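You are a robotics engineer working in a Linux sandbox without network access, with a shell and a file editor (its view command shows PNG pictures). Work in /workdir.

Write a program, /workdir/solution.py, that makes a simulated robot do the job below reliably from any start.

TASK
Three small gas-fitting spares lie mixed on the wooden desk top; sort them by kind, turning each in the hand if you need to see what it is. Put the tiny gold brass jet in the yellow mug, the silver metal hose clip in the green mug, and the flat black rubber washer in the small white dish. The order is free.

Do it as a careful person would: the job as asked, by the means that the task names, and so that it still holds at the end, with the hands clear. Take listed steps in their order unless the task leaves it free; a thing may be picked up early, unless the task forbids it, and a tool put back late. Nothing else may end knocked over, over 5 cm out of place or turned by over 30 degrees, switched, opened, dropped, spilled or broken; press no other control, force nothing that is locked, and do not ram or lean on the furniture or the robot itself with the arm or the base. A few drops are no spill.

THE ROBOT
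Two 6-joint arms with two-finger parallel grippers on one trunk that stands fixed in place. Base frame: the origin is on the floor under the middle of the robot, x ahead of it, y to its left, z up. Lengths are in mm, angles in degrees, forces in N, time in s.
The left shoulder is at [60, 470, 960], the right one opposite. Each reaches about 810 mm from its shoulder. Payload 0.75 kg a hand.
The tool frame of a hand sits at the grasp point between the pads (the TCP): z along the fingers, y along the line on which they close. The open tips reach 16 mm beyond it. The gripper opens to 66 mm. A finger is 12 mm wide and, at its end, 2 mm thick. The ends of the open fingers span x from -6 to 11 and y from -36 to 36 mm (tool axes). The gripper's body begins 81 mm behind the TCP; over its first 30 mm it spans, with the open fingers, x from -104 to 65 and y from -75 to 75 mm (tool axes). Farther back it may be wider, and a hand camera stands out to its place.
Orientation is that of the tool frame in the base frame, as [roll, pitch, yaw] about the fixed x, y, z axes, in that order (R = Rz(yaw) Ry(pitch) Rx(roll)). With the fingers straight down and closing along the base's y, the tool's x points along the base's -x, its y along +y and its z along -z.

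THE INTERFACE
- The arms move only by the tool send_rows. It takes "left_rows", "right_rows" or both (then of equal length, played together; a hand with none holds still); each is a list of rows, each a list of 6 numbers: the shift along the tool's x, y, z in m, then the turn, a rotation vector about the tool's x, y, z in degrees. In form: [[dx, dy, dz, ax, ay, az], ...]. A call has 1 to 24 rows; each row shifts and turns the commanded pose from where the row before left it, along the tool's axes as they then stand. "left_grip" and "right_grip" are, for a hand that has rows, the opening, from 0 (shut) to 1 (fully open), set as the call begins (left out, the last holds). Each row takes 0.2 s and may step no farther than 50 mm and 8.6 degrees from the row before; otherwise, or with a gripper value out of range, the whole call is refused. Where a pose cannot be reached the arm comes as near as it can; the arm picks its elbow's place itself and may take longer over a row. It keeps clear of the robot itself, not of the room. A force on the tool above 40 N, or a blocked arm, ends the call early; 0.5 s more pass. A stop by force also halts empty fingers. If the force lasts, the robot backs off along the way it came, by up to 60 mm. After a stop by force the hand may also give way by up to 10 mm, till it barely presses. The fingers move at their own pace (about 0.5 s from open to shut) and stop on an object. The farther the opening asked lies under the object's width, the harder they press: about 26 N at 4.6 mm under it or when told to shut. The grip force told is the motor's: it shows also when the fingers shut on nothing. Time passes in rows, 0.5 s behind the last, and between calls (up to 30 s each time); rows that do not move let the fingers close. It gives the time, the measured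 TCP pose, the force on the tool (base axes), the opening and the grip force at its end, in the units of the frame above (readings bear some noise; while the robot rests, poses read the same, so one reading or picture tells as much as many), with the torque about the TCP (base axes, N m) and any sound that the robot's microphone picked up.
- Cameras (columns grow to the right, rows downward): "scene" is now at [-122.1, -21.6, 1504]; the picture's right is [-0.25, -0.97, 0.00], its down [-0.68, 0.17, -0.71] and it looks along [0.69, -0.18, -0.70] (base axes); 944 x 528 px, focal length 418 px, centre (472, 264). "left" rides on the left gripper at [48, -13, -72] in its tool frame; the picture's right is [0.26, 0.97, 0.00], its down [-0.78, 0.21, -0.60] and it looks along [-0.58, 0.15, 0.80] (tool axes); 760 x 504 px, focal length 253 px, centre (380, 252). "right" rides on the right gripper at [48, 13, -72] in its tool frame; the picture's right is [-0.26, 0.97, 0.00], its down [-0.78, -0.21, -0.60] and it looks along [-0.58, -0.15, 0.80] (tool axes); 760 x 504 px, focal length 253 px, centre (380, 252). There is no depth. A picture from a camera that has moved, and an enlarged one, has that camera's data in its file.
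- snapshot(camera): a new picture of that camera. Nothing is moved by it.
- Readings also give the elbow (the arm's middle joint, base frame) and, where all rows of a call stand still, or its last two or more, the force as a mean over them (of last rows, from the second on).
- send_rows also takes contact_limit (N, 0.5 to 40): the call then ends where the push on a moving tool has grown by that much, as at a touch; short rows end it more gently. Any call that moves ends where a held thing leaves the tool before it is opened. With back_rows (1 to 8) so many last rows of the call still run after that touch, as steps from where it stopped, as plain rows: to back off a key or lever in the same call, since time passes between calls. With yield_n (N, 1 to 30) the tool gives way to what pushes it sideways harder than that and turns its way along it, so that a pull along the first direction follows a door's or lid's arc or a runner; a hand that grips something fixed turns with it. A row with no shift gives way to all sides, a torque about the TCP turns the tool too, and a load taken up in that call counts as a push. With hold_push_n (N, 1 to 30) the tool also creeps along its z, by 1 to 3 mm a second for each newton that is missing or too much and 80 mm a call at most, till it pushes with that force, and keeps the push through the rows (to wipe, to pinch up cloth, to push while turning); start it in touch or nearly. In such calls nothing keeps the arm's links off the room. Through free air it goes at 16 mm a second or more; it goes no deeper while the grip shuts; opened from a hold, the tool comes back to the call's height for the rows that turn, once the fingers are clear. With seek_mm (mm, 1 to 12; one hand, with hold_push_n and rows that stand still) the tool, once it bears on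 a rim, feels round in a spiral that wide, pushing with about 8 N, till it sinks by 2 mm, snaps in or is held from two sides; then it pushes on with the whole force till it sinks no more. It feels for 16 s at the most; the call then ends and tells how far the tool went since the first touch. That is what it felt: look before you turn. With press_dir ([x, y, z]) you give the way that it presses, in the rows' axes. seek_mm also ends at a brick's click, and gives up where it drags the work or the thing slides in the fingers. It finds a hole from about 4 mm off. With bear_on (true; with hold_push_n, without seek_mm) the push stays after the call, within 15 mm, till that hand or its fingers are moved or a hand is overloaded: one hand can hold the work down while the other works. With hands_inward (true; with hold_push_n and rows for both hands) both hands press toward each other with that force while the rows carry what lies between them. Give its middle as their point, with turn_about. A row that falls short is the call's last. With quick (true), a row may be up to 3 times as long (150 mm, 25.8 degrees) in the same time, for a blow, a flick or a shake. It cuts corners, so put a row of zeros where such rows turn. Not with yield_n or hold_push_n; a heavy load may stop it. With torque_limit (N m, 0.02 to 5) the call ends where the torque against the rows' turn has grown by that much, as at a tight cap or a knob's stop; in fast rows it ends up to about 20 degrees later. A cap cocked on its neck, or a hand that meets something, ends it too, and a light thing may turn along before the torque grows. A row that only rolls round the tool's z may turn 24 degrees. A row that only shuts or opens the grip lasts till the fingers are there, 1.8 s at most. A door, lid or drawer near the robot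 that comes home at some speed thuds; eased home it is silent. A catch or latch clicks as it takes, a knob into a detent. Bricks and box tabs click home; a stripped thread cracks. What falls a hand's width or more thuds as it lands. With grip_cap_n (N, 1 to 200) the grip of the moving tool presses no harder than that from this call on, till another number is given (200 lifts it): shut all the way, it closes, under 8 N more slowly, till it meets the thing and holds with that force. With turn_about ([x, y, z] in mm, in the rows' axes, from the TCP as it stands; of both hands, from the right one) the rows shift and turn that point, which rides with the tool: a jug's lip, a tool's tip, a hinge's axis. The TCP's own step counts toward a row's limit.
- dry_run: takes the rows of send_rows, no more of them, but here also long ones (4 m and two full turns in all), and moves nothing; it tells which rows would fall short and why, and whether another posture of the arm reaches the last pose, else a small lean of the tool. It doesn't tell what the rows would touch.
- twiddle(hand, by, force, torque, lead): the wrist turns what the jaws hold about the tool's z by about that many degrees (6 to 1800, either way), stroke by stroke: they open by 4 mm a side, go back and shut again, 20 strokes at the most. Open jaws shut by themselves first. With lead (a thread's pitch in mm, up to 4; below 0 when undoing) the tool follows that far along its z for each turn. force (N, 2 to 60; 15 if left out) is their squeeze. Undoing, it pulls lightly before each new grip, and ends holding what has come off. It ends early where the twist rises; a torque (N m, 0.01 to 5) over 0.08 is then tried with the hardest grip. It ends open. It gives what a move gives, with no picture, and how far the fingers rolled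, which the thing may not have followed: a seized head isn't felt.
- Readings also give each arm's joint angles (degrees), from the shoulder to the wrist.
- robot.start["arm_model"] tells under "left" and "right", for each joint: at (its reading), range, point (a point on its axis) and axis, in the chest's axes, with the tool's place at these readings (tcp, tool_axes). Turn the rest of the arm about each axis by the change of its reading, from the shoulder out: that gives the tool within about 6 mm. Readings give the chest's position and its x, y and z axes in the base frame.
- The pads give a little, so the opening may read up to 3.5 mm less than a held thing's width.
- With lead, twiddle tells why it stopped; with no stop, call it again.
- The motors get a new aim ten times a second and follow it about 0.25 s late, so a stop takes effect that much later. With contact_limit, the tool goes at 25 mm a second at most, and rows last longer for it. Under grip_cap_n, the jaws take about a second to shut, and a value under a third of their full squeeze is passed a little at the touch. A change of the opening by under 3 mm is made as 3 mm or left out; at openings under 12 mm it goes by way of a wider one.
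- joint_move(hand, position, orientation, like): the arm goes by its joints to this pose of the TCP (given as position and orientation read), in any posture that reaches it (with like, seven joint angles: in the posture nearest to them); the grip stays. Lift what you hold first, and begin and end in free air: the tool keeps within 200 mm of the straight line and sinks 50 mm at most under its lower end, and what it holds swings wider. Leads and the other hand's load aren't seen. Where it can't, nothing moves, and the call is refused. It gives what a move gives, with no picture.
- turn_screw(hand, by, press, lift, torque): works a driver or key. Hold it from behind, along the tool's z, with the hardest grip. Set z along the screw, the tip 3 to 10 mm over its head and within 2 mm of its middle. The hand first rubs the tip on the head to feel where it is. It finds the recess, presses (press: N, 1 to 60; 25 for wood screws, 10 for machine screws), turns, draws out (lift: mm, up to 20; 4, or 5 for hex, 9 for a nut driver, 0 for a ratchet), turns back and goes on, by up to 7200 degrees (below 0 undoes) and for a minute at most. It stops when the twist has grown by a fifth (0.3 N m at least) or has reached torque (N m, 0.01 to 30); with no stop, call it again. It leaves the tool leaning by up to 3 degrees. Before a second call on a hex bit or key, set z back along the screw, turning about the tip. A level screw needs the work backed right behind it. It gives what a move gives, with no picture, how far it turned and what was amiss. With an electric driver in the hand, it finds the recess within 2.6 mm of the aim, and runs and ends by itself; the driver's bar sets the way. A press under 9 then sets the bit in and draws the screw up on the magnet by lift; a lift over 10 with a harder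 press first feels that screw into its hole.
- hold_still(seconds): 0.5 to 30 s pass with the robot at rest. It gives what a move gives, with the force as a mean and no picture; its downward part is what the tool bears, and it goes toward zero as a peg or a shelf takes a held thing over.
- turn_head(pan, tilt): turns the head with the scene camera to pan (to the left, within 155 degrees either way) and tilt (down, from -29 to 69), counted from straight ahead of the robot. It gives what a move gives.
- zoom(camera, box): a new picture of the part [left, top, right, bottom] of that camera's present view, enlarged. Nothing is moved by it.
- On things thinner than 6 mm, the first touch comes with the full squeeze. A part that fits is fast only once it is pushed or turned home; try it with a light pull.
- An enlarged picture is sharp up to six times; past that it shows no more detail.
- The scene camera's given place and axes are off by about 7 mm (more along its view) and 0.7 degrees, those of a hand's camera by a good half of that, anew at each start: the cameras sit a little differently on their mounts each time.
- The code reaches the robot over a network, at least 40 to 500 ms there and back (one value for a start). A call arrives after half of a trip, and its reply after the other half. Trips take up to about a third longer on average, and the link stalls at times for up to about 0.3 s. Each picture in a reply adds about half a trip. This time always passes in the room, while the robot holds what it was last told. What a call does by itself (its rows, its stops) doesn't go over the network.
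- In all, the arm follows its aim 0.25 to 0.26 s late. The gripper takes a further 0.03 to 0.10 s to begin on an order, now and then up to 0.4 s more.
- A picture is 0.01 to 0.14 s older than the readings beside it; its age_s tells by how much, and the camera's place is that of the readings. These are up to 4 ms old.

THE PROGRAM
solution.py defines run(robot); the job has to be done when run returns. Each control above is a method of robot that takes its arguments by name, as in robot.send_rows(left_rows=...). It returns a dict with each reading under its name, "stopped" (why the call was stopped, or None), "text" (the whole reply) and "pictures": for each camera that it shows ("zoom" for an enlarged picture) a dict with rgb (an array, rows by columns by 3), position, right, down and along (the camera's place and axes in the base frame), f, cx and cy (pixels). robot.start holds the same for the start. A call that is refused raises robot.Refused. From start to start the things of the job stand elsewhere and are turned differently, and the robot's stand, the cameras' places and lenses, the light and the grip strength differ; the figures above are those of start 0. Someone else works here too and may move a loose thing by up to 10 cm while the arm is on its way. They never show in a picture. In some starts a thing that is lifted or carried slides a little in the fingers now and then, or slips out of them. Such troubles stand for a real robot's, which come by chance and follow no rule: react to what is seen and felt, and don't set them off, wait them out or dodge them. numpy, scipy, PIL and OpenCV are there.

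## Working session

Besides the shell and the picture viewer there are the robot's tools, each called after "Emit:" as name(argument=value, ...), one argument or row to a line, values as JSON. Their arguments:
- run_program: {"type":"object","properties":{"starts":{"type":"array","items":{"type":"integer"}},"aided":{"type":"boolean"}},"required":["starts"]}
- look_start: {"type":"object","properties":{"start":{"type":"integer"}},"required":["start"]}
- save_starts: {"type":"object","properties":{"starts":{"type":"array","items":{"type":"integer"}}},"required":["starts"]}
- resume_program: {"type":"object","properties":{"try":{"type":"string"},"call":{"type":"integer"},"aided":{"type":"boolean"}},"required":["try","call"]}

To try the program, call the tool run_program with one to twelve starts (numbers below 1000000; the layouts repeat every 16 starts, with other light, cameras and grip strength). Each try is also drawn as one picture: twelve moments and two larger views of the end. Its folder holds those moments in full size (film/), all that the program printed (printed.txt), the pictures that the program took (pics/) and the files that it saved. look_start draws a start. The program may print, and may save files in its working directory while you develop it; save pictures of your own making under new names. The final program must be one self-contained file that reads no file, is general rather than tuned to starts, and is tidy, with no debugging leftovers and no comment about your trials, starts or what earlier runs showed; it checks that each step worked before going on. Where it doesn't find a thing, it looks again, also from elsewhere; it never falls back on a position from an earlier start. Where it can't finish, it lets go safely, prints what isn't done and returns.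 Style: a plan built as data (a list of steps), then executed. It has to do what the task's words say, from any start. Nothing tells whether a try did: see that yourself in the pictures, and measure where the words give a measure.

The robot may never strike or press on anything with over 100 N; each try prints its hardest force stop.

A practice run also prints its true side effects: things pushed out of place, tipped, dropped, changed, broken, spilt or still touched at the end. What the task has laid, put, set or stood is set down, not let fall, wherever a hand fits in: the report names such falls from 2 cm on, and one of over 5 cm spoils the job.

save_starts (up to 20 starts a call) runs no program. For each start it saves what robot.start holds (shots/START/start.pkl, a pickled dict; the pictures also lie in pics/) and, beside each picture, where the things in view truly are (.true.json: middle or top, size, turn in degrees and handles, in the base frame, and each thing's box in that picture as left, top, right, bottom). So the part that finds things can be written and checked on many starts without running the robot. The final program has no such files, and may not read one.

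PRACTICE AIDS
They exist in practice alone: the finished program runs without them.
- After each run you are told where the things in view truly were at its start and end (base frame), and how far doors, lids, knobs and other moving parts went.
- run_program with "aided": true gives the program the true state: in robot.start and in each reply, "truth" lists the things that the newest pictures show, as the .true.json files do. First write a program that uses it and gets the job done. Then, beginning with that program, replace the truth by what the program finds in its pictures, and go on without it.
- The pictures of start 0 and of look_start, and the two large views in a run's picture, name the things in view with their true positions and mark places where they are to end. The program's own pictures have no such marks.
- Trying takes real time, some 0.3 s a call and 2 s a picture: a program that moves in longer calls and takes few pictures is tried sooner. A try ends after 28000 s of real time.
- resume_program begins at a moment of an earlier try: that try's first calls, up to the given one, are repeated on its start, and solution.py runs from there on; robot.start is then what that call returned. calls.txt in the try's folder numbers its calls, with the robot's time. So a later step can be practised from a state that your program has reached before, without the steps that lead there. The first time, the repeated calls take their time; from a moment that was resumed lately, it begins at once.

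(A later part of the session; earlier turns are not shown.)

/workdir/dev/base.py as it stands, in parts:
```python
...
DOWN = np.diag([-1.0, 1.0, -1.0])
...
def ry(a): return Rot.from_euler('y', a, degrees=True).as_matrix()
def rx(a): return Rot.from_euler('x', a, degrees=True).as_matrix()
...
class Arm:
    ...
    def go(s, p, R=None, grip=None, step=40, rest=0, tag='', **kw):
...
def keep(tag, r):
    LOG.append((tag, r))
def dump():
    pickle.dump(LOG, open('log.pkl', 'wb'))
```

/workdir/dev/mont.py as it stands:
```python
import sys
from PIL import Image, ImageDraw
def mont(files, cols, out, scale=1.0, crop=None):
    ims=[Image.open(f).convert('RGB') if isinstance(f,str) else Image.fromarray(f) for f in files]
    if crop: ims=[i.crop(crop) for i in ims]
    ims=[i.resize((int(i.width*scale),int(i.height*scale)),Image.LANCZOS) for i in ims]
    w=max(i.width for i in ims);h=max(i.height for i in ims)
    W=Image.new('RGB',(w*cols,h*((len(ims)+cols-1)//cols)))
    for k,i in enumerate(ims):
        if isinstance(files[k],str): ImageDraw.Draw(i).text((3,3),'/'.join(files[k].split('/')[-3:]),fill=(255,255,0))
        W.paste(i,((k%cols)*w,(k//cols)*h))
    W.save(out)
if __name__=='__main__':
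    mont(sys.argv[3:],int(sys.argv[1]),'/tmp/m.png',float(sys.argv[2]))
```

View /tmp/m1.png

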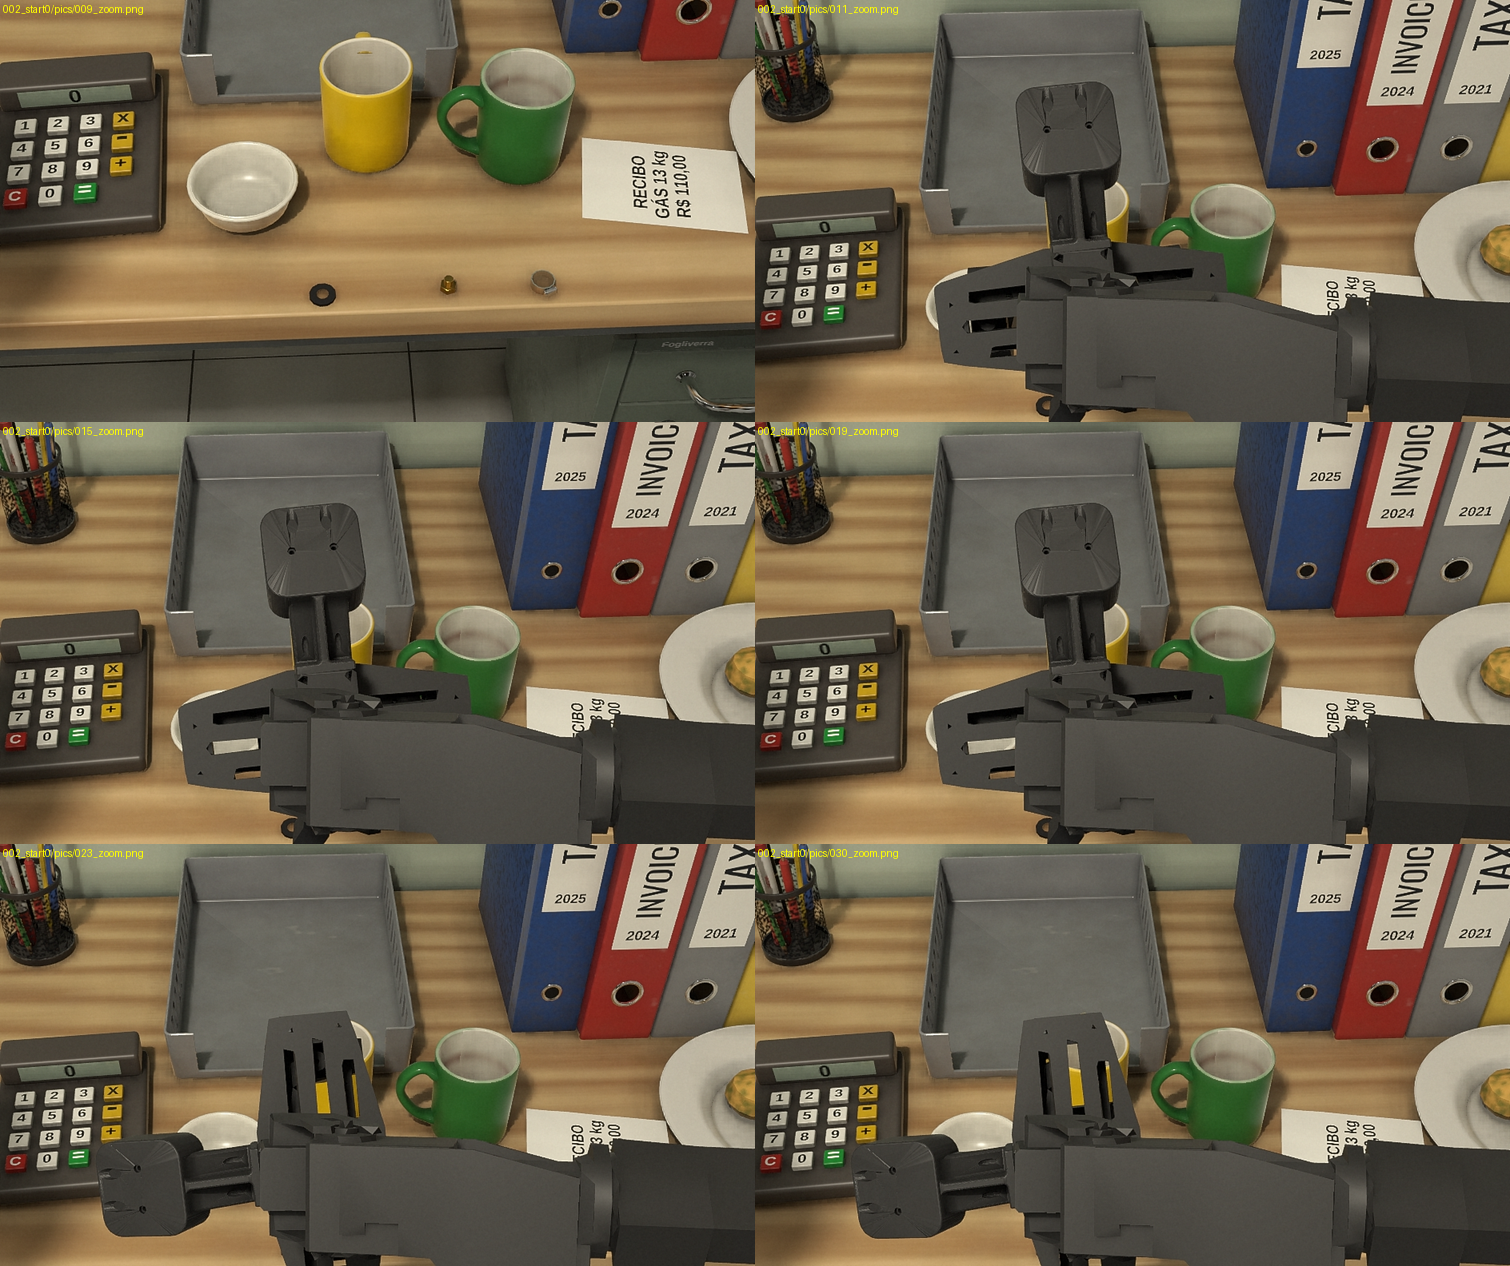

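View /tmp/m.png

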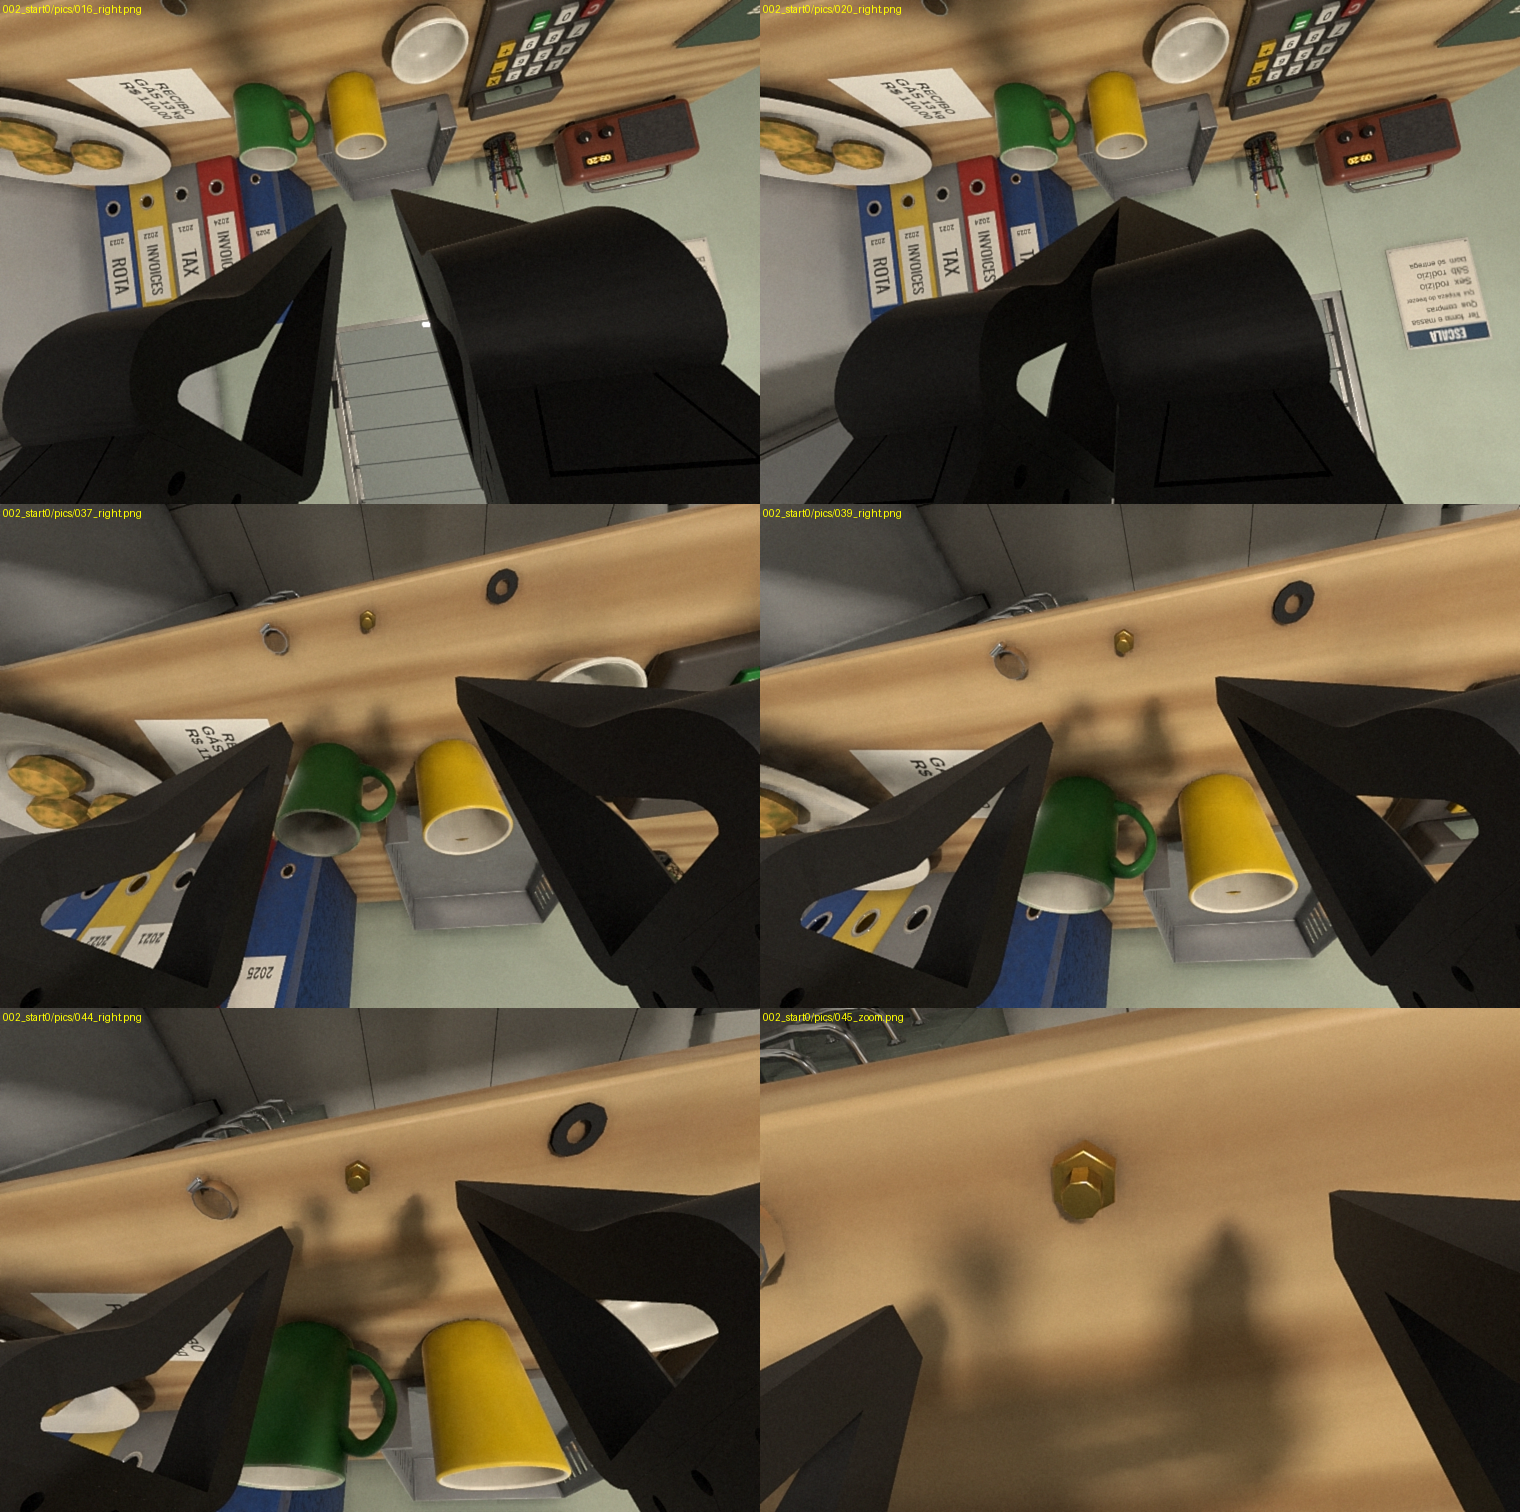

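```bash
cd /workdir; python3 -c "
import pickle,numpy as np
L=pickle.load(open('runs/002_start0/log.pkl','rb'))
for t,r in L:
    print(t,list(r.keys()) if t=='z900' else '', [ (x['name'],x.get('box')) for x in r.get('truth',[]) if 'key' not in x['name']])
t,r=L[-2]
print(r['text'][:1500]); 
p=r['pictures']['right']; print({k:v for k,v in p.items() if k!='rgb'})
"; cat runs/002_start0/pics/044_right.json; cat runs/002_start0/calls.txt | tail -12
```

```text
scene  [('brass jet', None), ('mug', None), ('hose clip', None), ('mug', None), ('gas washer', None), ('small dish', None), ('gas receipt', None), ('garlic roll', None), ('garlic roll', None)]
zoom  [('brass jet', None), ('mug', None), ('hose clip', None), ('mug', None), ('gas washer', None), ('small dish', None), ('gas receipt', None), ('garlic roll', None), ('garlic roll', None)]
front1  [('brass jet', None), ('mug', None), ('hose clip', None), ('mug', None), ('gas washer', None), ('small dish', None)]
front1h  [('brass jet', None), ('mug', None), ('hose clip', None), ('mug', None), ('gas washer', None), ('small dish', None)]
front0.3  [('brass jet', None), ('mug', None), ('hose clip', None), ('mug', None), ('gas washer', None), ('small dish', None)]
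front0.3h  [('brass jet', None), ('mug', None), ('hose clip', None), ('mug', None), ('gas washer', None), ('small dish', None)]
front0  [('brass jet', None), ('mug', None), ('hose clip', None), ('mug', None), ('gas washer', None), ('small dish', None)]
front0h  [('brass jet', None), ('mug', None), ('hose clip', None), ('mug', None), ('gas washer', None), ('small dish', None)]
side1  [('brass jet', None), ('mug', None), ('hose clip', None), ('mug', None), ('gas washer', None), ('small dish', None)]
side1h  [('brass jet', None), ('mug', None), ('hose clip', None), ('mug', None), ('gas washer', None), ('small dish', None)]
side0.3  [('brass jet', None), ('mug', None), ('hose clip', None), ('mug', None), ('gas washer', None), ('small dish', None)]
side0.3h  [('brass jet', None), ('mug', None), ('hose clip', None), ('mug', None), ('gas washer', None), ('small dish', None)]
side0  [('brass jet', None), ('mug', None), ('hose clip', None), ('mug', None), ('gas washer', None), ('small dish', None)]
side0h  [('brass jet', None), ('mug', None), ('hose clip', None), ('mug', None), ('gas washer', None), ('small dish', None)]
z1000  [('brass jet', None), ('mug', None), ('hose clip', None), ('mug', None), ('gas washer', None), ('small dish', None), ('gas receipt', None)]
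z950  [('brass jet', None), ('mug', None), ('hose clip', None), ('mug', None), ('gas washer', None), ('small dish', None), ('gas receipt', None)]
z900 ['stopped', 'text', 'taken', 'truth', 'pictures'] [('brass jet', None), ('mug', None), ('hose clip', None), ('mug', None), ('gas washer', None), ('small dish', None), ('gas receipt', None)]
z870  [('brass jet', None), ('mug', None), ('hose clip', None), ('mug', None), ('gas washer', None), ('small dish', None), ('gas receipt', None)]
z850  [('brass jet', None), ('mug', None), ('hose clip', None), ('mug', None), ('gas washer', None), ('small dish', None), ('gas receipt', None)]
hz  [('brass jet', None), ('mug', None), ('hose clip', None), ('mug', None), ('gas washer', None), ('small dish', None), ('gas receipt', None)]
taken
{'position': array([373.9, -86.3, 933.3]), 'right': array([0.2568, 0.9664, 0.0135]), 'down': array([ 0.7693, -0.2128,  0.6024]), 'along': array([ 0.585 , -0.1444, -0.7981]), 'f': 253.3, 'cx': 380.0, 'cy': 252.0, 'age_s': 0.047}
{"position": [373.9, -86.3, 933.3], "right": [0.2568, 0.9664, 0.0135], "down": [0.7693, -0.2128, 0.6024], "along": [0.585, -0.1444, -0.7981], "f": 253.3, "cx": 380.0, "cy": 252.0, "age_s": 0.047}28 39.6 s send_rows
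29 40.1 s snapshot
30 42.1 s send_rows
31 42.7 s snapshot
32 44.6 s send_rows
33 45.2 s snapshot
34 47.0 s send_rows
35 47.6 s snapshot
36 49.4 s send_rows
37 50.0 s snapshot
38 50.6 s zoom
39 53.0 s send_rows
```

```bash
cd /workdir; cat > dev/pnp0.py <<'EOF'
import pickle,json,numpy as np
from scipy.optimize import least_squares
from scipy.spatial.transform import Rotation as Rot
np.set_printoptions(precision=1,suppress=True,linewidth=150)
for i in range(16):
    s=pickle.load(open(f'shots/{i}/start.pkl','rb'))
    for c in ['scene','left','right']:
        p=s['pictures'][c]; t=json.load(open(f'shots/{i}/pics/000_{c}.true.json'))['things']
        Rc=np.array([p['right'],p['down'],p['along']]).T
        P=[];U=[]
        for th in t:
            if 'key' in th['name'] or th['name'] in('brass jet','hose clip','gas washer'):
                b=th['box'];P.append(th['centre']);U.append([(b[0]+b[2])/2,(b[1]+b[3])/2])
        if len(P)<3: continue
        P=np.array(P);U=np.array(U)
        def res(x):
            R=Rot.from_rotvec(x[:3],degrees=True).as_matrix()@Rc
            q=(P-p['position']-x[3:])@R
            return np.r_[(q[:,:2]/q[:,2:]*p['f']+[p['cx'],p['cy']]-U).ravel(),x[3:]/10]
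        o=least_squares(res,np.zeros(6),loss='soft_l1',f_scale=.5)
        print(i,c,len(P),'rot',o.x[:3],'shift',o.x[3:],'med res %.2f'%np.median(abs(o.fun[:-3])))
EOF
python3 dev/pnp0.py
```

```text
0 scene 12 rot [-0.2 -0.1  0.2] shift [-2.8 -1.5  0.1] med res 0.19
0 left 12 rot [ 1.2 -0.7 -1.8] shift [-3.3 -7.   1.8] med res 0.20Traceback (most recent call last):
  File "/workdir/dev/pnp0.py", line 13, in <module>
    b=th['box'];P.append(th['centre']);U.append([(b[0]+b[2])/2,(b[1]+b[3])/2])
      ~~^^^^^^^
KeyError: 'box'
```

```bash
cd /workdir; sed -i "s/if 'key' in th\['name'\] or th\['name'\] in('brass jet','hose clip','gas washer'):/if 'box' in th and ('key' in th['name'] or th['name'] in('brass jet','hose clip','gas washer')):/" dev/pnp0.py; python3 dev/pnp0.py
```

```text
0 scene 12 rot [-0.2 -0.1  0.2] shift [-2.8 -1.5  0.1] med res 0.19
0 left 12 rot [ 1.2 -0.7 -1.8] shift [-3.3 -7.   1.8] med res 0.20
0 right 6 rot [-1.2 -3.4  2.5] shift [ 4.2  6.3 -7.9] med res 0.40
1 scene 7 rot [ 0.3  0.2 -0.3] shift [-3.3 -0.6  2.5] med res 0.18
1 left 11 rot [-1.2  1.5  1.4] shift [-1.7 -0.8 -1.5] med res 0.17
1 right 5 rot [-0.1 -1.4 -3.5] shift [2.2 2.4 0.8] med res 0.19
2 scene 5 rot [-0.8  0.1 -1.1] shift [-7.3 -1.3  9.4] med res 0.28
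2 left 13 rot [-2.4  0.3 -0.7] shift [-6.8 -1.8  4.8] med res 0.21
3 scene 9 rot [-1.1 -0.3 -0.6] shift [ 6.7  2.1 -7.8] med res 0.22
3 left 10 rot [-1.4 -0.1  3.6] shift [-6.2  0.3  4.9] med res 0.13
3 right 5 rot [-1.3 -1.8  1.7] shift [-0.5 -1.3 -2.3] med res 0.41
4 scene 9 rot [-0.3 -0.1 -0.1] shift [ 10.8   1.4 -12.2] med res 0.21
4 left 10 rot [ 1.3  1.3 -2.2] shift [ 5.   5.4 -1.7] med res 0.15
4 right 3 rot [ 1.   0.6 -1.4] shift [-7.8 -9.1 -2.2] med res 0.48
5 scene 8 rot [-0.1  0.6  0.5] shift [-16.5  -2.8  10.7] med res 0.12
5 left 12 rot [ 0.3 -4.9  0.8] shift [ 0.5 -1.6  1.2] med res 0.20
6 scene 8 rot [ 0.4  0.  -0.2] shift [-1.2 -0.3  0.2] med res 0.18
6 left 11 rot [ 2.3 -2.   0.9] shift [ 1.3 -2.8  0.8] med res 0.21
6 right 6 rot [-3.6 -5.3  2. ] shift [ 1.7  3.5 -6.3] med res 0.53
7 scene 9 rot [-0.2  0.2  0.1] shift [-1.9 -0.8  1.4] med res 0.12
7 left 12 rot [ 2.1 -0.7  2.4] shift [-2.5  1.5  1.1] med res 0.16
8 scene 10 rot [-0.2 -0.3 -0.6] shift [ 11.5   0.3 -10.6] med res 0.18
8 left 11 rot [-0.3  3.6  6.1] shift [-0.   8.   7.3] med res 0.14
8 right 10 rot [-0.9 -2.8 -1.8] shift [0.5 4.9 0.1] med res 0.88
9 scene 7 rot [-0.   0.3 -0.3] shift [-1.  -0.5  0.3] med res 0.17
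9 left 12 rot [ 3.1 -3.3  0.7] shift [  5.1  -2.7 -11.5] med res 0.17
10 scene 9 rot [-0.1 -0.2  0.6] shift [-0.4 -0.8 -0.6] med res 0.08
10 left 10 rot [-2.9 -0.3  3.7] shift [ -7.8 -11.6   2.6] med res 0.20
10 right 10 rot [ 1.6  2.5 -1.6] shift [-2.6  1.5  1.8] med res 0.15
11 scene 4 rot [0.9 0.  0.4] shift [-1.7 -0.8  0.7] med res 0.12
11 left 11 rot [ 0.3 -0.9  3.1] shift [-0.2 -1.9 -3.4] med res 0.16
12 scene 10 rot [-0.4 -0.1  0.2] shift [-3.8 -0.1  2.2] med res 0.15
12 left 11 rot [-0.1 -1.1  1.5] shift [ 0.2 -1.3  0.7] med res 0.16
13 scene 10 rot [ 0.7  0.1 -0.1] shift [ 4.4  1.7 -6.3] med res 0.19
13 left 9 rot [-0.1  0.4  2.1] shift [ 1.3 -1.  -2.5] med res 0.17
14 scene 5 rot [-0.2  0.3 -0.5] shift [ 4.   1.5 -4.2] med res 0.17
14 left 9 rot [-0.8  0.7 -1.1] shift [ 3.5  3.  -4.4] med res 0.14
14 right 4 rot [ 4.3  2.  -1.3] shift [-1.9 -0.3  3.2] med res 0.38
15 scene 11 rot [ 0.2  0.7 -0.7] shift [ 2.4 -0.4 -3.4] med res 0.27
15 left 11 rot [ 1.5 -3.  -1.8] shift [-6.5  2.4  3.7] med res 0.16
```

```bash
cd /workdir && cat > dev/e2.py <<'EOF'
def run(robot):
    L, R = Arm(robot, 'left'), Arm(robot, 'right')
    L.go([250, 330, 1100], DOWN)
    r = robot.turn_head(pan=0, tilt=47)
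    for name, Rt in (('front', ry(43) @ rx(90) @ DOWN), ('side', ry(-47) @ rx(90) @ DOWN)):
        for g in (1, 0.2, 0):
            R.go([280, 30, 1070], Rt, grip=g, rest=3)
            r = robot.zoom(camera='scene', box=[410, 210, 590, 320]); keep(f'{name}{g}', (r, R.p, R.R))
    R.go([300, -100, 1060], DOWN, grip=1)
    for g in (1, 0.6, 0.3, 0):
        R.go([300, -100, 1060], DOWN, grip=g, rest=3)
        r = robot.zoom(camera='right', box=[270, 140, 490, 286]); keep(f'tips{g}', (r, R.p, R.R))
    R.go([470, -99, 900], DOWN, grip=.6, rest=2, tag='hover')
    for i in range(3): R.go(R.cp, rest=2, tag='rest')
    for d in ([0,0,-3],)*4+([0,0,3],)*6+([3,0,0],)*4+([-3,0,0],)*5+([0,3,0],)*4+([0,-3,0],)*5:
        R.go(R.cp + d, rest=1, tag=str(d))
    R.go([470, -99, 850], DOWN, rest=2, tag='low')
    r = R.go([470, -99, 780], step=5, contact_limit=5, tag='touch'); print(r['text'])
    R.cp = R.p.copy(); R.cR = R.R.copy()
    for i in range(3): R.go(R.cp, rest=2, tag='rest')
    for i in range(5): R.go(R.cp + [0,0,-4], rest=2, tag='press')
    for i in range(8): R.go(R.cp + [0,0,6], rest=2, tag='lift')
    R.go([421, -99, 1000], DOWN, rest=2)
    for i in range(3): R.go(R.cp, rest=2, tag='rest')
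    dump()
EOF
cat dev/base.py dev/e2.py > solution.py
```

```text
(no output)
```

Emit:
run_program(
  starts=[0],
)

```text
start 0: the program ran to its end; ended at 122 s after 77 calls; force stops 0; side effects: none; picture: runs/003_start0/film.png
truly, at the start (base frame, mm): brass jet middle [421.0, -99.0, 806.0], turned 18.0 degrees; mug middle [608.0, -40.0, 847.0], turned 0.0 degrees; hose clip middle [421.0, -176.0, 804.0], turned 116.0 degrees; mug middle [568.0, -158.0, 847.0], turned 91.0 degrees; gas washer middle [418.0, 3.0, 801.0], turned 108.0 degrees; small dish middle [518.0, 68.0, 818.0], turned 84.0 degrees; calculator equals key middle [518.0, 201.0, 825.0], slid to -0.0 (shut 0.0, open 3.0); calculator zero key middle [516.0, 230.0, 825.0], slid to -0.0 (shut 0.0, open 3.0); calculator plus key middle [549.0, 175.0, 825.0], slid to -0.0 (shut 0.0, open 3.0); calculator clear key middle [514.0, 259.0, 825.0], slid to -0.0 (shut 0.0, open 3.0); calculator nine key middle [547.0, 204.0, 825.0], slid to -0.0 (shut 0.0, open 3.0); gas receipt middle [530.0, -300.0, 800.0], its own corners [[469.0, -360.0, 800.0], [567.0, -378.0, 800.0], [591.0, -240.0, 800.0], [493.0, -222.0, 800.0]], 100% lying open; calculator eight key middle [545.0, 232.0, 825.0], slid to -0.0 (shut 0.0, open 3.0); calculator minus key middle [578.0, 177.0, 825.0], slid to -0.0 (shut 0.0, open 3.0); calculator seven key middle [543.0, 261.0, 825.0], slid to -0.0 (shut 0.0, open 3.0); calculator six key middle [576.0, 206.0, 825.0], slid to -0.0 (shut 0.0, open 3.0)
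truly, at the end (base frame, mm): brass jet middle [421.0, -99.0, 806.0], turned 18.0 degrees; mug middle [608.0, -40.0, 847.0], turned 0.0 degrees; hose clip middle [421.0, -176.0, 804.0], turned 116.0 degrees; mug middle [568.0, -158.0, 847.0], turned 91.0 degrees; gas washer middle [418.0, 3.0, 801.0], turned 108.0 degrees; small dish middle [518.0, 68.0, 818.0], turned 84.0 degrees; gas receipt middle [530.0, -300.0, 800.0], its own corners [[469.0, -360.0, 800.0], [567.0, -378.0, 800.0], [591.0, -240.0, 800.0], [493.0, -222.0, 800.0]], 100% lying open; calculator plus key middle [549.0, 175.0, 825.0], slid to -0.0 (shut 0.0, open 3.0); calculator equals key middle [518.0, 201.0, 825.0], slid to -0.0 (shut 0.0, open 3.0); calculator minus key middle [578.0, 177.0, 825.0], slid to -0.0 (shut 0.0, open 3.0); calculator nine key middle [547.0, 204.0, 825.0], slid to -0.0 (shut 0.0, open 3.0); calculator times key middle [606.0, 179.0, 825.0], slid to -0.0 (shut 0.0, open 3.0); calculator six key middle [576.0, 206.0, 825.0], slid to -0.0 (shut 0.0, open 3.0); calculator zero key middle [516.0, 230.0, 825.0], slid to -0.0 (shut 0.0, open 3.0); calculator eight key middle [545.0, 232.0, 825.0], slid to -0.0 (shut 0.0, open 3.0); calculator three key middle [604.0, 208.0, 825.0], slid to -0.0 (shut 0.0, open 3.0)
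truly, parts that move: calculator equals key slides from 0 (shut) to 3 (open) mm: -0 at the start, -0 to -0 on the way, -0 at the end; calculator zero key slides from 0 (shut) to 3 (open) mm: -0 at the start, -0 to -0 on the way, -0 at the end; calculator plus key slides from 0 (shut) to 3 (open) mm: -0 at the start, -0 to -0 on the way, -0 at the end; calculator clear key slides from 0 (shut) to 3 (open) mm: -0 at the start, -0 to -0 on the way, -0 at the end; calculator nine key slides from 0 (shut) to 3 (open) mm: -0 at the start, -0 to -0 on the way, -0 at the end; calculator eight key slides from 0 (shut) to 3 (open) mm: -0 at the start, -0 to -0 on the way, -0 at the end; calculator minus key slides from 0 (shut) to 3 (open) mm: -0 at the start, -0 to -0 on the way, -0 at the end; calculator seven key slides from 0 (shut) to 3 (open) mm: -0 at the start, -0 to -0 on the way, -0 at the end
3 818.7] off [ 0.  -0.1 -0.3] rot [ 0.  -0.  -0.2] F [9.6, 9.1, 0.4] gap 40.0 0.1 None []
rest right t 93.0 cmd [470.4 -97.3 818.7] off [-0.1 -0.3 -0.5] rot [ 0.  -0.  -0.2] F [7.4, 7.7, 1.2] gap 40.0 0.0 None []
rest right t 94.6 cmd [470.4 -97.3 818.7] off [-0.1 -0.5 -0.5] rot [ 0.  -0.  -0.2] F [7.0, 7.7, 0.1] gap 40.0 0.1 None []
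press right t 96.1 cmd [470.4 -97.3 814.7] off [-0.1 -0.5  3.3] rot [ 0.  -0.  -0.2] F [-3.3, -1.3, 2.4] gap 40.0 0.1 None []
press right t 97.7 cmd [470.4 -97.3 810.7] off [1.5 0.8 7.1] rot [ 0.4 -0.4 -0.2] F [-7.0, -7.4, 2.8] gap 40.0 0.0 None []
press right t 99.3 cmd [470.4 -97.3 806.7] off [ 1.6  1.  10.9] rot [ 0.5 -0.5 -0.2] F [5.5, 6.1, 10.0] gap 39.7 0.1 None []
press right t 100.9 cmd [470.4 -97.3 802.7] off [ 1.8  1.3 14.8] rot [ 0.6 -0.5  0. ] F [4.4, 3.8, 13.8] gap 39.0 0.1 None []
press right t 102.5 cmd [470.4 -97.3 798.7] off [ 2.   1.6 18.6] rot [ 0.6 -0.6  0.1] F [-9.0, -7.3, 15.0] gap 39.0 0.0 None []
lift right t 104.1 cmd [470.4 -97.3 804.7] off [ 2.   1.6 12.6] rot [ 0.6 -0.5  0.2] F [3.2, 2.9, 11.6] gap 39.0 0.0 None []
lift right t 105.7 cmd [470.4 -97.3 810.7] off [1.9 1.2 6.7] rot [ 0.5 -0.5  0.2] F [-0.5, 0.3, 4.2] gap 39.7 0.1 None []
lift right t 107.2 cmd [470.4 -97.3 816.7] off [ 0.8 -0.2  0.8] rot [ 0.2 -0.1 -0.4] F [-7.5, -7.2, 0.0] gap 40.0 0.2 None []
lift right t 108.8 cmd [470.4 -97.3 822.7] off [-1.4 -2.2 -4.5] rot [-0.4  0.5 -0.4] F [-12.6, -11.7, -3.3] gap 40.0 0.1 None []
lift right t 110.3 cmd [470.4 -97.3 828.7] off [ -2.9  -3.5 -10.1] rot [-0.8  0.9 -0.4] F [-9.7, -8.6, -4.4] gap 40.0 0.2 None []
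lift right t 111.8 cmd [470.4 -97.3 834.7] off [ -3.1  -3.8 -12.6] rot [-1.1  1.2 -0.4] F [-9.9, -7.6, -5.5] gap 40.0 0.1 None []
lift right t 113.4 cmd [470.4 -97.3 840.7] off [ -3.4  -3.9 -16. ] rot [-1.3  1.5 -0.4] F [-6.1, -5.4, -7.3] gap 40.0 0.1 None []
lift right t 115.0 cmd [470.4 -97.3 846.7] off [ -4.4  -4.9 -20.2] rot [-1.6  1.8 -0.4] F [-1.0, -1.5, -8.9] gap 40.0 0.0 None []
 right t 117.4 cmd [ 421.  -99. 1000.] off [  3.3  -1.1 -16. ] rot [-1.5  1.5 -0.4] F [-1.6, -2.8, -9.2] gap 40.0 0.0 None []
rest right t 119.0 cmd [ 421.  -99. 1000.] off [  2.9  -0.8 -14.9] rot [-1.4  1.4 -0.4] F [-0.1, -1.2, -8.0] gap 40.0 0.1 None []
rest right t 120.5 cmd [ 421.  -99. 1000.] off [  3.1  -0.7 -14.1] rot [-1.3  1.3 -0.4] F [1.9, 1.0, -6.7] gap 40.0 0.0 None []
rest right t 122.1 cmd [ 421.  -99. 1000.] off [  2.9  -0.9 -11.2] rot [-1.3  1.3 -0.4] F [-3.6, -4.5, -8.3] gap 40.0 0.0 None []
```

```bash
cd /workdir; grep -v "^left\|^chest\|^head" runs/003_start0/printed.txt | cut -c1-170 | sed 's/ None \[\]//' | head -66; P=runs/003_start0/pics; python3 dev/mont.py 2 0.8 $(ls $P/*zoom.png)
```

```text
 left t 2.0 cmd [ 250.  330. 1100.] off [ 0.1 -2.8  0.9] rot [-0.3  0.3  0. ] F [9.9, -7.8, 7.6] gap 65.9 0.1
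 right t 7.9 cmd [ 280.   30. 1070.] off [ 0.5 -1.4  7.6] rot [ 0.6 -0.5 -0.2] F [2.1, 1.6, 6.8] gap 65.9 0.1
 right t 10.7 cmd [ 280.   30. 1070.] off [-0.8 -1.3  6.3] rot [ 0.5 -0.6  0. ] F [-1.9, -0.2, 5.7] gap 13.1 0.1
 right t 13.5 cmd [ 280.   30. 1070.] off [-0.9 -1.4  5.4] rot [ 0.5 -0.6 -0.1] F [0.9, -1.0, 4.7] gap 0.0 19.3
 right t 18.2 cmd [ 280.   30. 1070.] off [-1.5 -0.8  3.1] rot [ 0.2 -0.3  0.1] F [-5.6, -6.6, 2.1] gap 65.9 0.1
 right t 21.2 cmd [ 280.   30. 1070.] off [-1.4 -0.7  2.7] rot [ 0.1 -0.4  0.1] F [-3.2, -4.4, 0.9] gap 13.0 0.0
 right t 23.8 cmd [ 280.   30. 1070.] off [-1.3 -0.7  2.6] rot [ 0.1 -0.5  0.1] F [-5.2, -3.6, 3.8] gap 0.0 20.2
 right t 28.0 cmd [ 300. -100. 1060.] off [-2.5 -0.2  0.6] rot [ 0.4 -0.4  0.5] F [-11.8, -16.9, -10.4] gap 65.9 0.0
 right t 29.9 cmd [ 300. -100. 1060.] off [-2.1 -0.4  0.8] rot [ 0.2 -0.4  0.3] F [-9.7, -13.4, -7.8] gap 65.9 0.1
 right t 32.6 cmd [ 300. -100. 1060.] off [-1.6 -0.5  1.1] rot [ 0.2 -0.4  0.1] F [-7.2, -11.9, -7.3] gap 40.0 0.1
 right t 35.3 cmd [ 300. -100. 1060.] off [-1.4 -0.4  1.2] rot [ 0.2 -0.4  0.1] F [-5.1, -7.2, -2.4] gap 20.0 0.1
 right t 38.0 cmd [ 300. -100. 1060.] off [-1.2 -0.5  1.2] rot [ 0.1 -0.4  0. ] F [-7.4, -11.5, -6.7] gap 0.0 20.2
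hover right t 41.2 cmd [470. -99. 900.] off [-2.4 -1.   1.3] rot [-0.3  0.1  0. ] F [-21.2, -19.0, -2.7] gap 40.0 0.1
rest right t 42.8 cmd [470. -99. 900.] off [-2.  -0.8  1.5] rot [-0.3 -0.   0. ] F [-18.5, -16.3, -1.4] gap 40.0 0.0
rest right t 44.4 cmd [470. -99. 900.] off [-1.8 -0.7  1.8] rot [-0.2  0.  -0.1] F [-15.9, -13.6, -0.6] gap 40.0 0.1
rest right t 45.9 cmd [470. -99. 900.] off [-1.5 -0.6  1.8] rot [-0.2  0.  -0.1] F [-13.5, -12.6, -0.7] gap 40.0 0.1
[0, 0, -3] right t 47.2 cmd [470. -99. 897.] off [-0.8  0.   4.4] rot [-0.  -0.2 -0.1] F [-8.2, -6.5, 2.3] gap 40.0 0.1
[0, 0, -3] right t 48.6 cmd [470. -99. 894.] off [-0.2  0.4  5. ] rot [-0.  -0.2 -0.1] F [-7.7, -6.5, 2.6] gap 40.0 0.1
[0, 0, -3] right t 50.0 cmd [470. -99. 891.] off [0.3 0.9 5.9] rot [-0.  -0.3 -0. ] F [-4.3, -3.5, 3.2] gap 40.0 0.1
[0, 0, -3] right t 51.4 cmd [470. -99. 888.] off [1.1 1.4 6.9] rot [ 0.2 -0.5 -0.1] F [5.4, 6.4, 6.9] gap 40.0 0.0
[0, 0, 3] right t 52.7 cmd [470. -99. 891.] off [1.  1.2 3.4] rot [ 0.2 -0.4 -0.1] F [-8.9, -7.7, 0.7] gap 40.0 0.0
[0, 0, 3] right t 54.1 cmd [470. -99. 894.] off [0.  0.4 1. ] rot [-0.1 -0.1 -0.1] F [-17.9, -18.3, -4.3] gap 40.0 0.1
[0, 0, 3] right t 55.5 cmd [470. -99. 897.] off [-0.1  0.3  0.1] rot [-0.2  0.  -0. ] F [-20.1, -19.5, -3.0] gap 40.0 0.0
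[0, 0, 3] right t 57.0 cmd [470. -99. 900.] off [-1.  -0.2 -2.6] rot [-0.3  0.1  0. ] F [-19.5, -18.0, -4.7] gap 40.0 0.1
[0, 0, 3] right t 58.3 cmd [470. -99. 903.] off [-0.9 -0.1 -3.1] rot [-0.4  0.3  0. ] F [-19.2, -17.0, -5.9] gap 40.0 0.1
[0, 0, 3] right t 59.6 cmd [470. -99. 906.] off [-1.1 -0.5 -5.1] rot [-0.5  0.4 -0.1] F [-13.1, -11.9, -5.0] gap 40.0 0.1
[3, 0, 0] right t 61.1 cmd [473. -99. 906.] off [-1.6  0.5  0. ] rot [-0.2 -0.   0. ] F [-22.5, -19.6, -5.4] gap 40.0 0.0
[3, 0, 0] right t 62.5 cmd [476. -99. 906.] off [-1.9  1.6  1.6] rot [ 0.  -0.2  0. ] F [-25.4, -21.4, -5.0] gap 40.0 0.1
[3, 0, 0] right t 64.1 cmd [479. -99. 906.] off [-2.2  1.1  2. ] rot [ 0.  -0.2  0. ] F [-25.1, -21.7, -4.8] gap 40.0 0.0
[3, 0, 0] right t 65.5 cmd [482. -99. 906.] off [-2.5  0.4  0.7] rot [ 0.  -0.2  0.1] F [-24.6, -21.6, -4.5] gap 40.0 0.1
[-3, 0, 0] right t 66.9 cmd [479. -99. 906.] off [0.5 0.3 0.7] rot [-0.1 -0.1 -0. ] F [4.5, 4.5, 3.4] gap 40.0 0.2
[-3, 0, 0] right t 68.2 cmd [476. -99. 906.] off [ 1.  -0.2 -3.3] rot [-0.5  0.3  0.1] F [15.1, 13.2, 5.0] gap 40.0 0.1
[-3, 0, 0] right t 69.6 cmd [473. -99. 906.] off [  0.2  -1.4 -11.4] rot [-1.   0.9  0.1] F [21.9, 18.6, 2.7] gap 40.0 0.0
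[-3, 0, 0] right t 71.0 cmd [470. -99. 906.] off [ -0.5  -1.7 -17.9] rot [-1.4  1.4  0.1] F [26.7, 23.2, 2.3] gap 40.0 0.1
[-3, 0, 0] right t 72.4 cmd [467. -99. 906.] off [  0.5  -1.1 -17.9] rot [-1.4  1.4  0. ] F [27.3, 22.9, 1.6] gap 40.0 0.1
[0, 3, 0] right t 73.8 cmd [467. -96. 906.] off [ -0.4  -2.8 -17.6] rot [-1.4  1.4  0. ] F [-5.6, -6.6, -7.7] gap 40.0 0.1
[0, 3, 0] right t 75.2 cmd [467. -93. 906.] off [  0.6  -3.  -12.4] rot [-0.9  0.9  0. ] F [-11.4, -10.3, -6.3] gap 40.0 0.0
[0, 3, 0] right t 76.5 cmd [467. -90. 906.] off [-0.4 -3.3 -9.6] rot [-0.7  0.7  0.1] F [-13.1, -12.2, -6.6] gap 40.0 0.0
[0, 3, 0] right t 77.9 cmd [467. -87. 906.] off [ 0.6 -1.8 -0.9] rot [-0.2  0.1  0.1] F [-19.7, -19.6, -5.6] gap 40.0 0.0
[0, -3, 0] right t 79.3 cmd [467. -90. 906.] off [-0.6  0.2 -3.4] rot [-0.4  0.4  0.1] F [14.4, 14.9, 3.3] gap 40.0 0.1
[0, -3, 0] right t 80.7 cmd [467. -93. 906.] off [ -0.8   0.  -10. ] rot [-0.8  0.7  0. ] F [18.0, 19.3, 3.7] gap 40.0 0.0
[0, -3, 0] right t 82.0 cmd [467. -96. 906.] off [ -1.3   1.6 -12.2] rot [-0.9  0.9  0. ] F [20.6, 19.9, 2.3] gap 40.0 0.2
[0, -3, 0] right t 83.4 cmd [467. -99. 906.] off [ -1.3  -0.6 -18.1] rot [-1.4  1.4  0. ] F [24.5, 23.5, 0.9] gap 40.0 0.0
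[0, -3, 0] right t 84.8 cmd [ 467. -102.  906.] off [ -1.1   0.3 -18.1] rot [-1.4  1.4  0. ] F [24.9, 23.8, 0.7] gap 40.0 0.2
low right t 86.7 cmd [470. -99. 850.] off [1.1 2.3 6.5] rot [ 0.4 -0.5  0. ] F [1.2, 1.8, 5.1] gap 40.0 0.1
touch right t 89.8 cmd [470. -99. 780.] off [ 0.4  1.7 38.7] rot [ 0.1 -0.1  0.4] F [-10.0, -8.8, -0.2] gap 40.0 0.1 stopped in row 11 (right hand): the force on the tool
time_s: 89.8
right_position: [470.4, -97.3, 818.7]
right_orientation: [179.9, 0.1, -179.6]
right_ft_force: [-10.0, -8.8, -0.2]
right_moment: [0.1, -0.17, 0.02]
right_finger_gap: 40.0
right_grasp_force: 0.1
right_joint angles: [42.2, 49.8, 0.0, 57.5, 0.0, 72.5, 41.8]
right_elbow: [257.9, -290.1, 1107.9]
right joints allow a turn about the tool's z of: [130.0, -210.0]
stopped in row 11 (right hand): the force on the tool changed by as much as was asked; the commanded pose now lies on the row's line, as far along as the tool got
rest right t 91.4 cmd [470.4 -97.3 818.7] off [ 0.  -0.1 -0.3] rot [ 0.  -0.  -0.2] F [9.6, 9.1, 0.4] gap 40.0 0.1
rest right t 93.0 cmd [470.4 -97.3 818.7] off [-0.1 -0.3 -0.5] rot [ 0.  -0.  -0.2] F [7.4, 7.7, 1.2] gap 40.0 0.0
rest right t 94.6 cmd [470.4 -97.3 818.7] off [-0.1 -0.5 -0.5] rot [ 0.  -0.  -0.2] F [7.0, 7.7, 0.1] gap 40.0 0.1
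press right t 96.1 cmd [470.4 -97.3 814.7] off [-0.1 -0.5  3.3] rot [ 0.  -0.  -0.2] F [-3.3, -1.3, 2.4] gap 40.0 0.1
press right t 97.7 cmd [470.4 -97.3 810.7] off [1.5 0.8 7.1] rot [ 0.4 -0.4 -0.2] F [-7.0, -7.4, 2.8] gap 40.0 0.0
press right t 99.3 cmd [470.4 -97.3 806.7] off [ 1.6  1.  10.9] rot [ 0.5 -0.5 -0.2] F [5.5, 6.1, 10.0] gap 39.7 0.1
press right t 100.9 cmd [470.4 -97.3 802.7] off [ 1.8  1.3 14.8] rot [ 0.6 -0.5  0. ] F [4.4, 3.8, 13.8] gap 39.0 0.1
press right t 102.5 cmd [470.4 -97.3 798.7] off [ 2.   1.6 18.6] rot [ 0.6 -0.6  0.1] F [-9.0, -7.3, 15.0] gap 39.0 0.0
lift right t 104.1 cmd [470.4 -97.3 804.7] off [ 2.   1.6 12.6] rot [ 0.6 -0.5  0.2] F [3.2, 2.9, 11.6] gap 39.0 0.0
```

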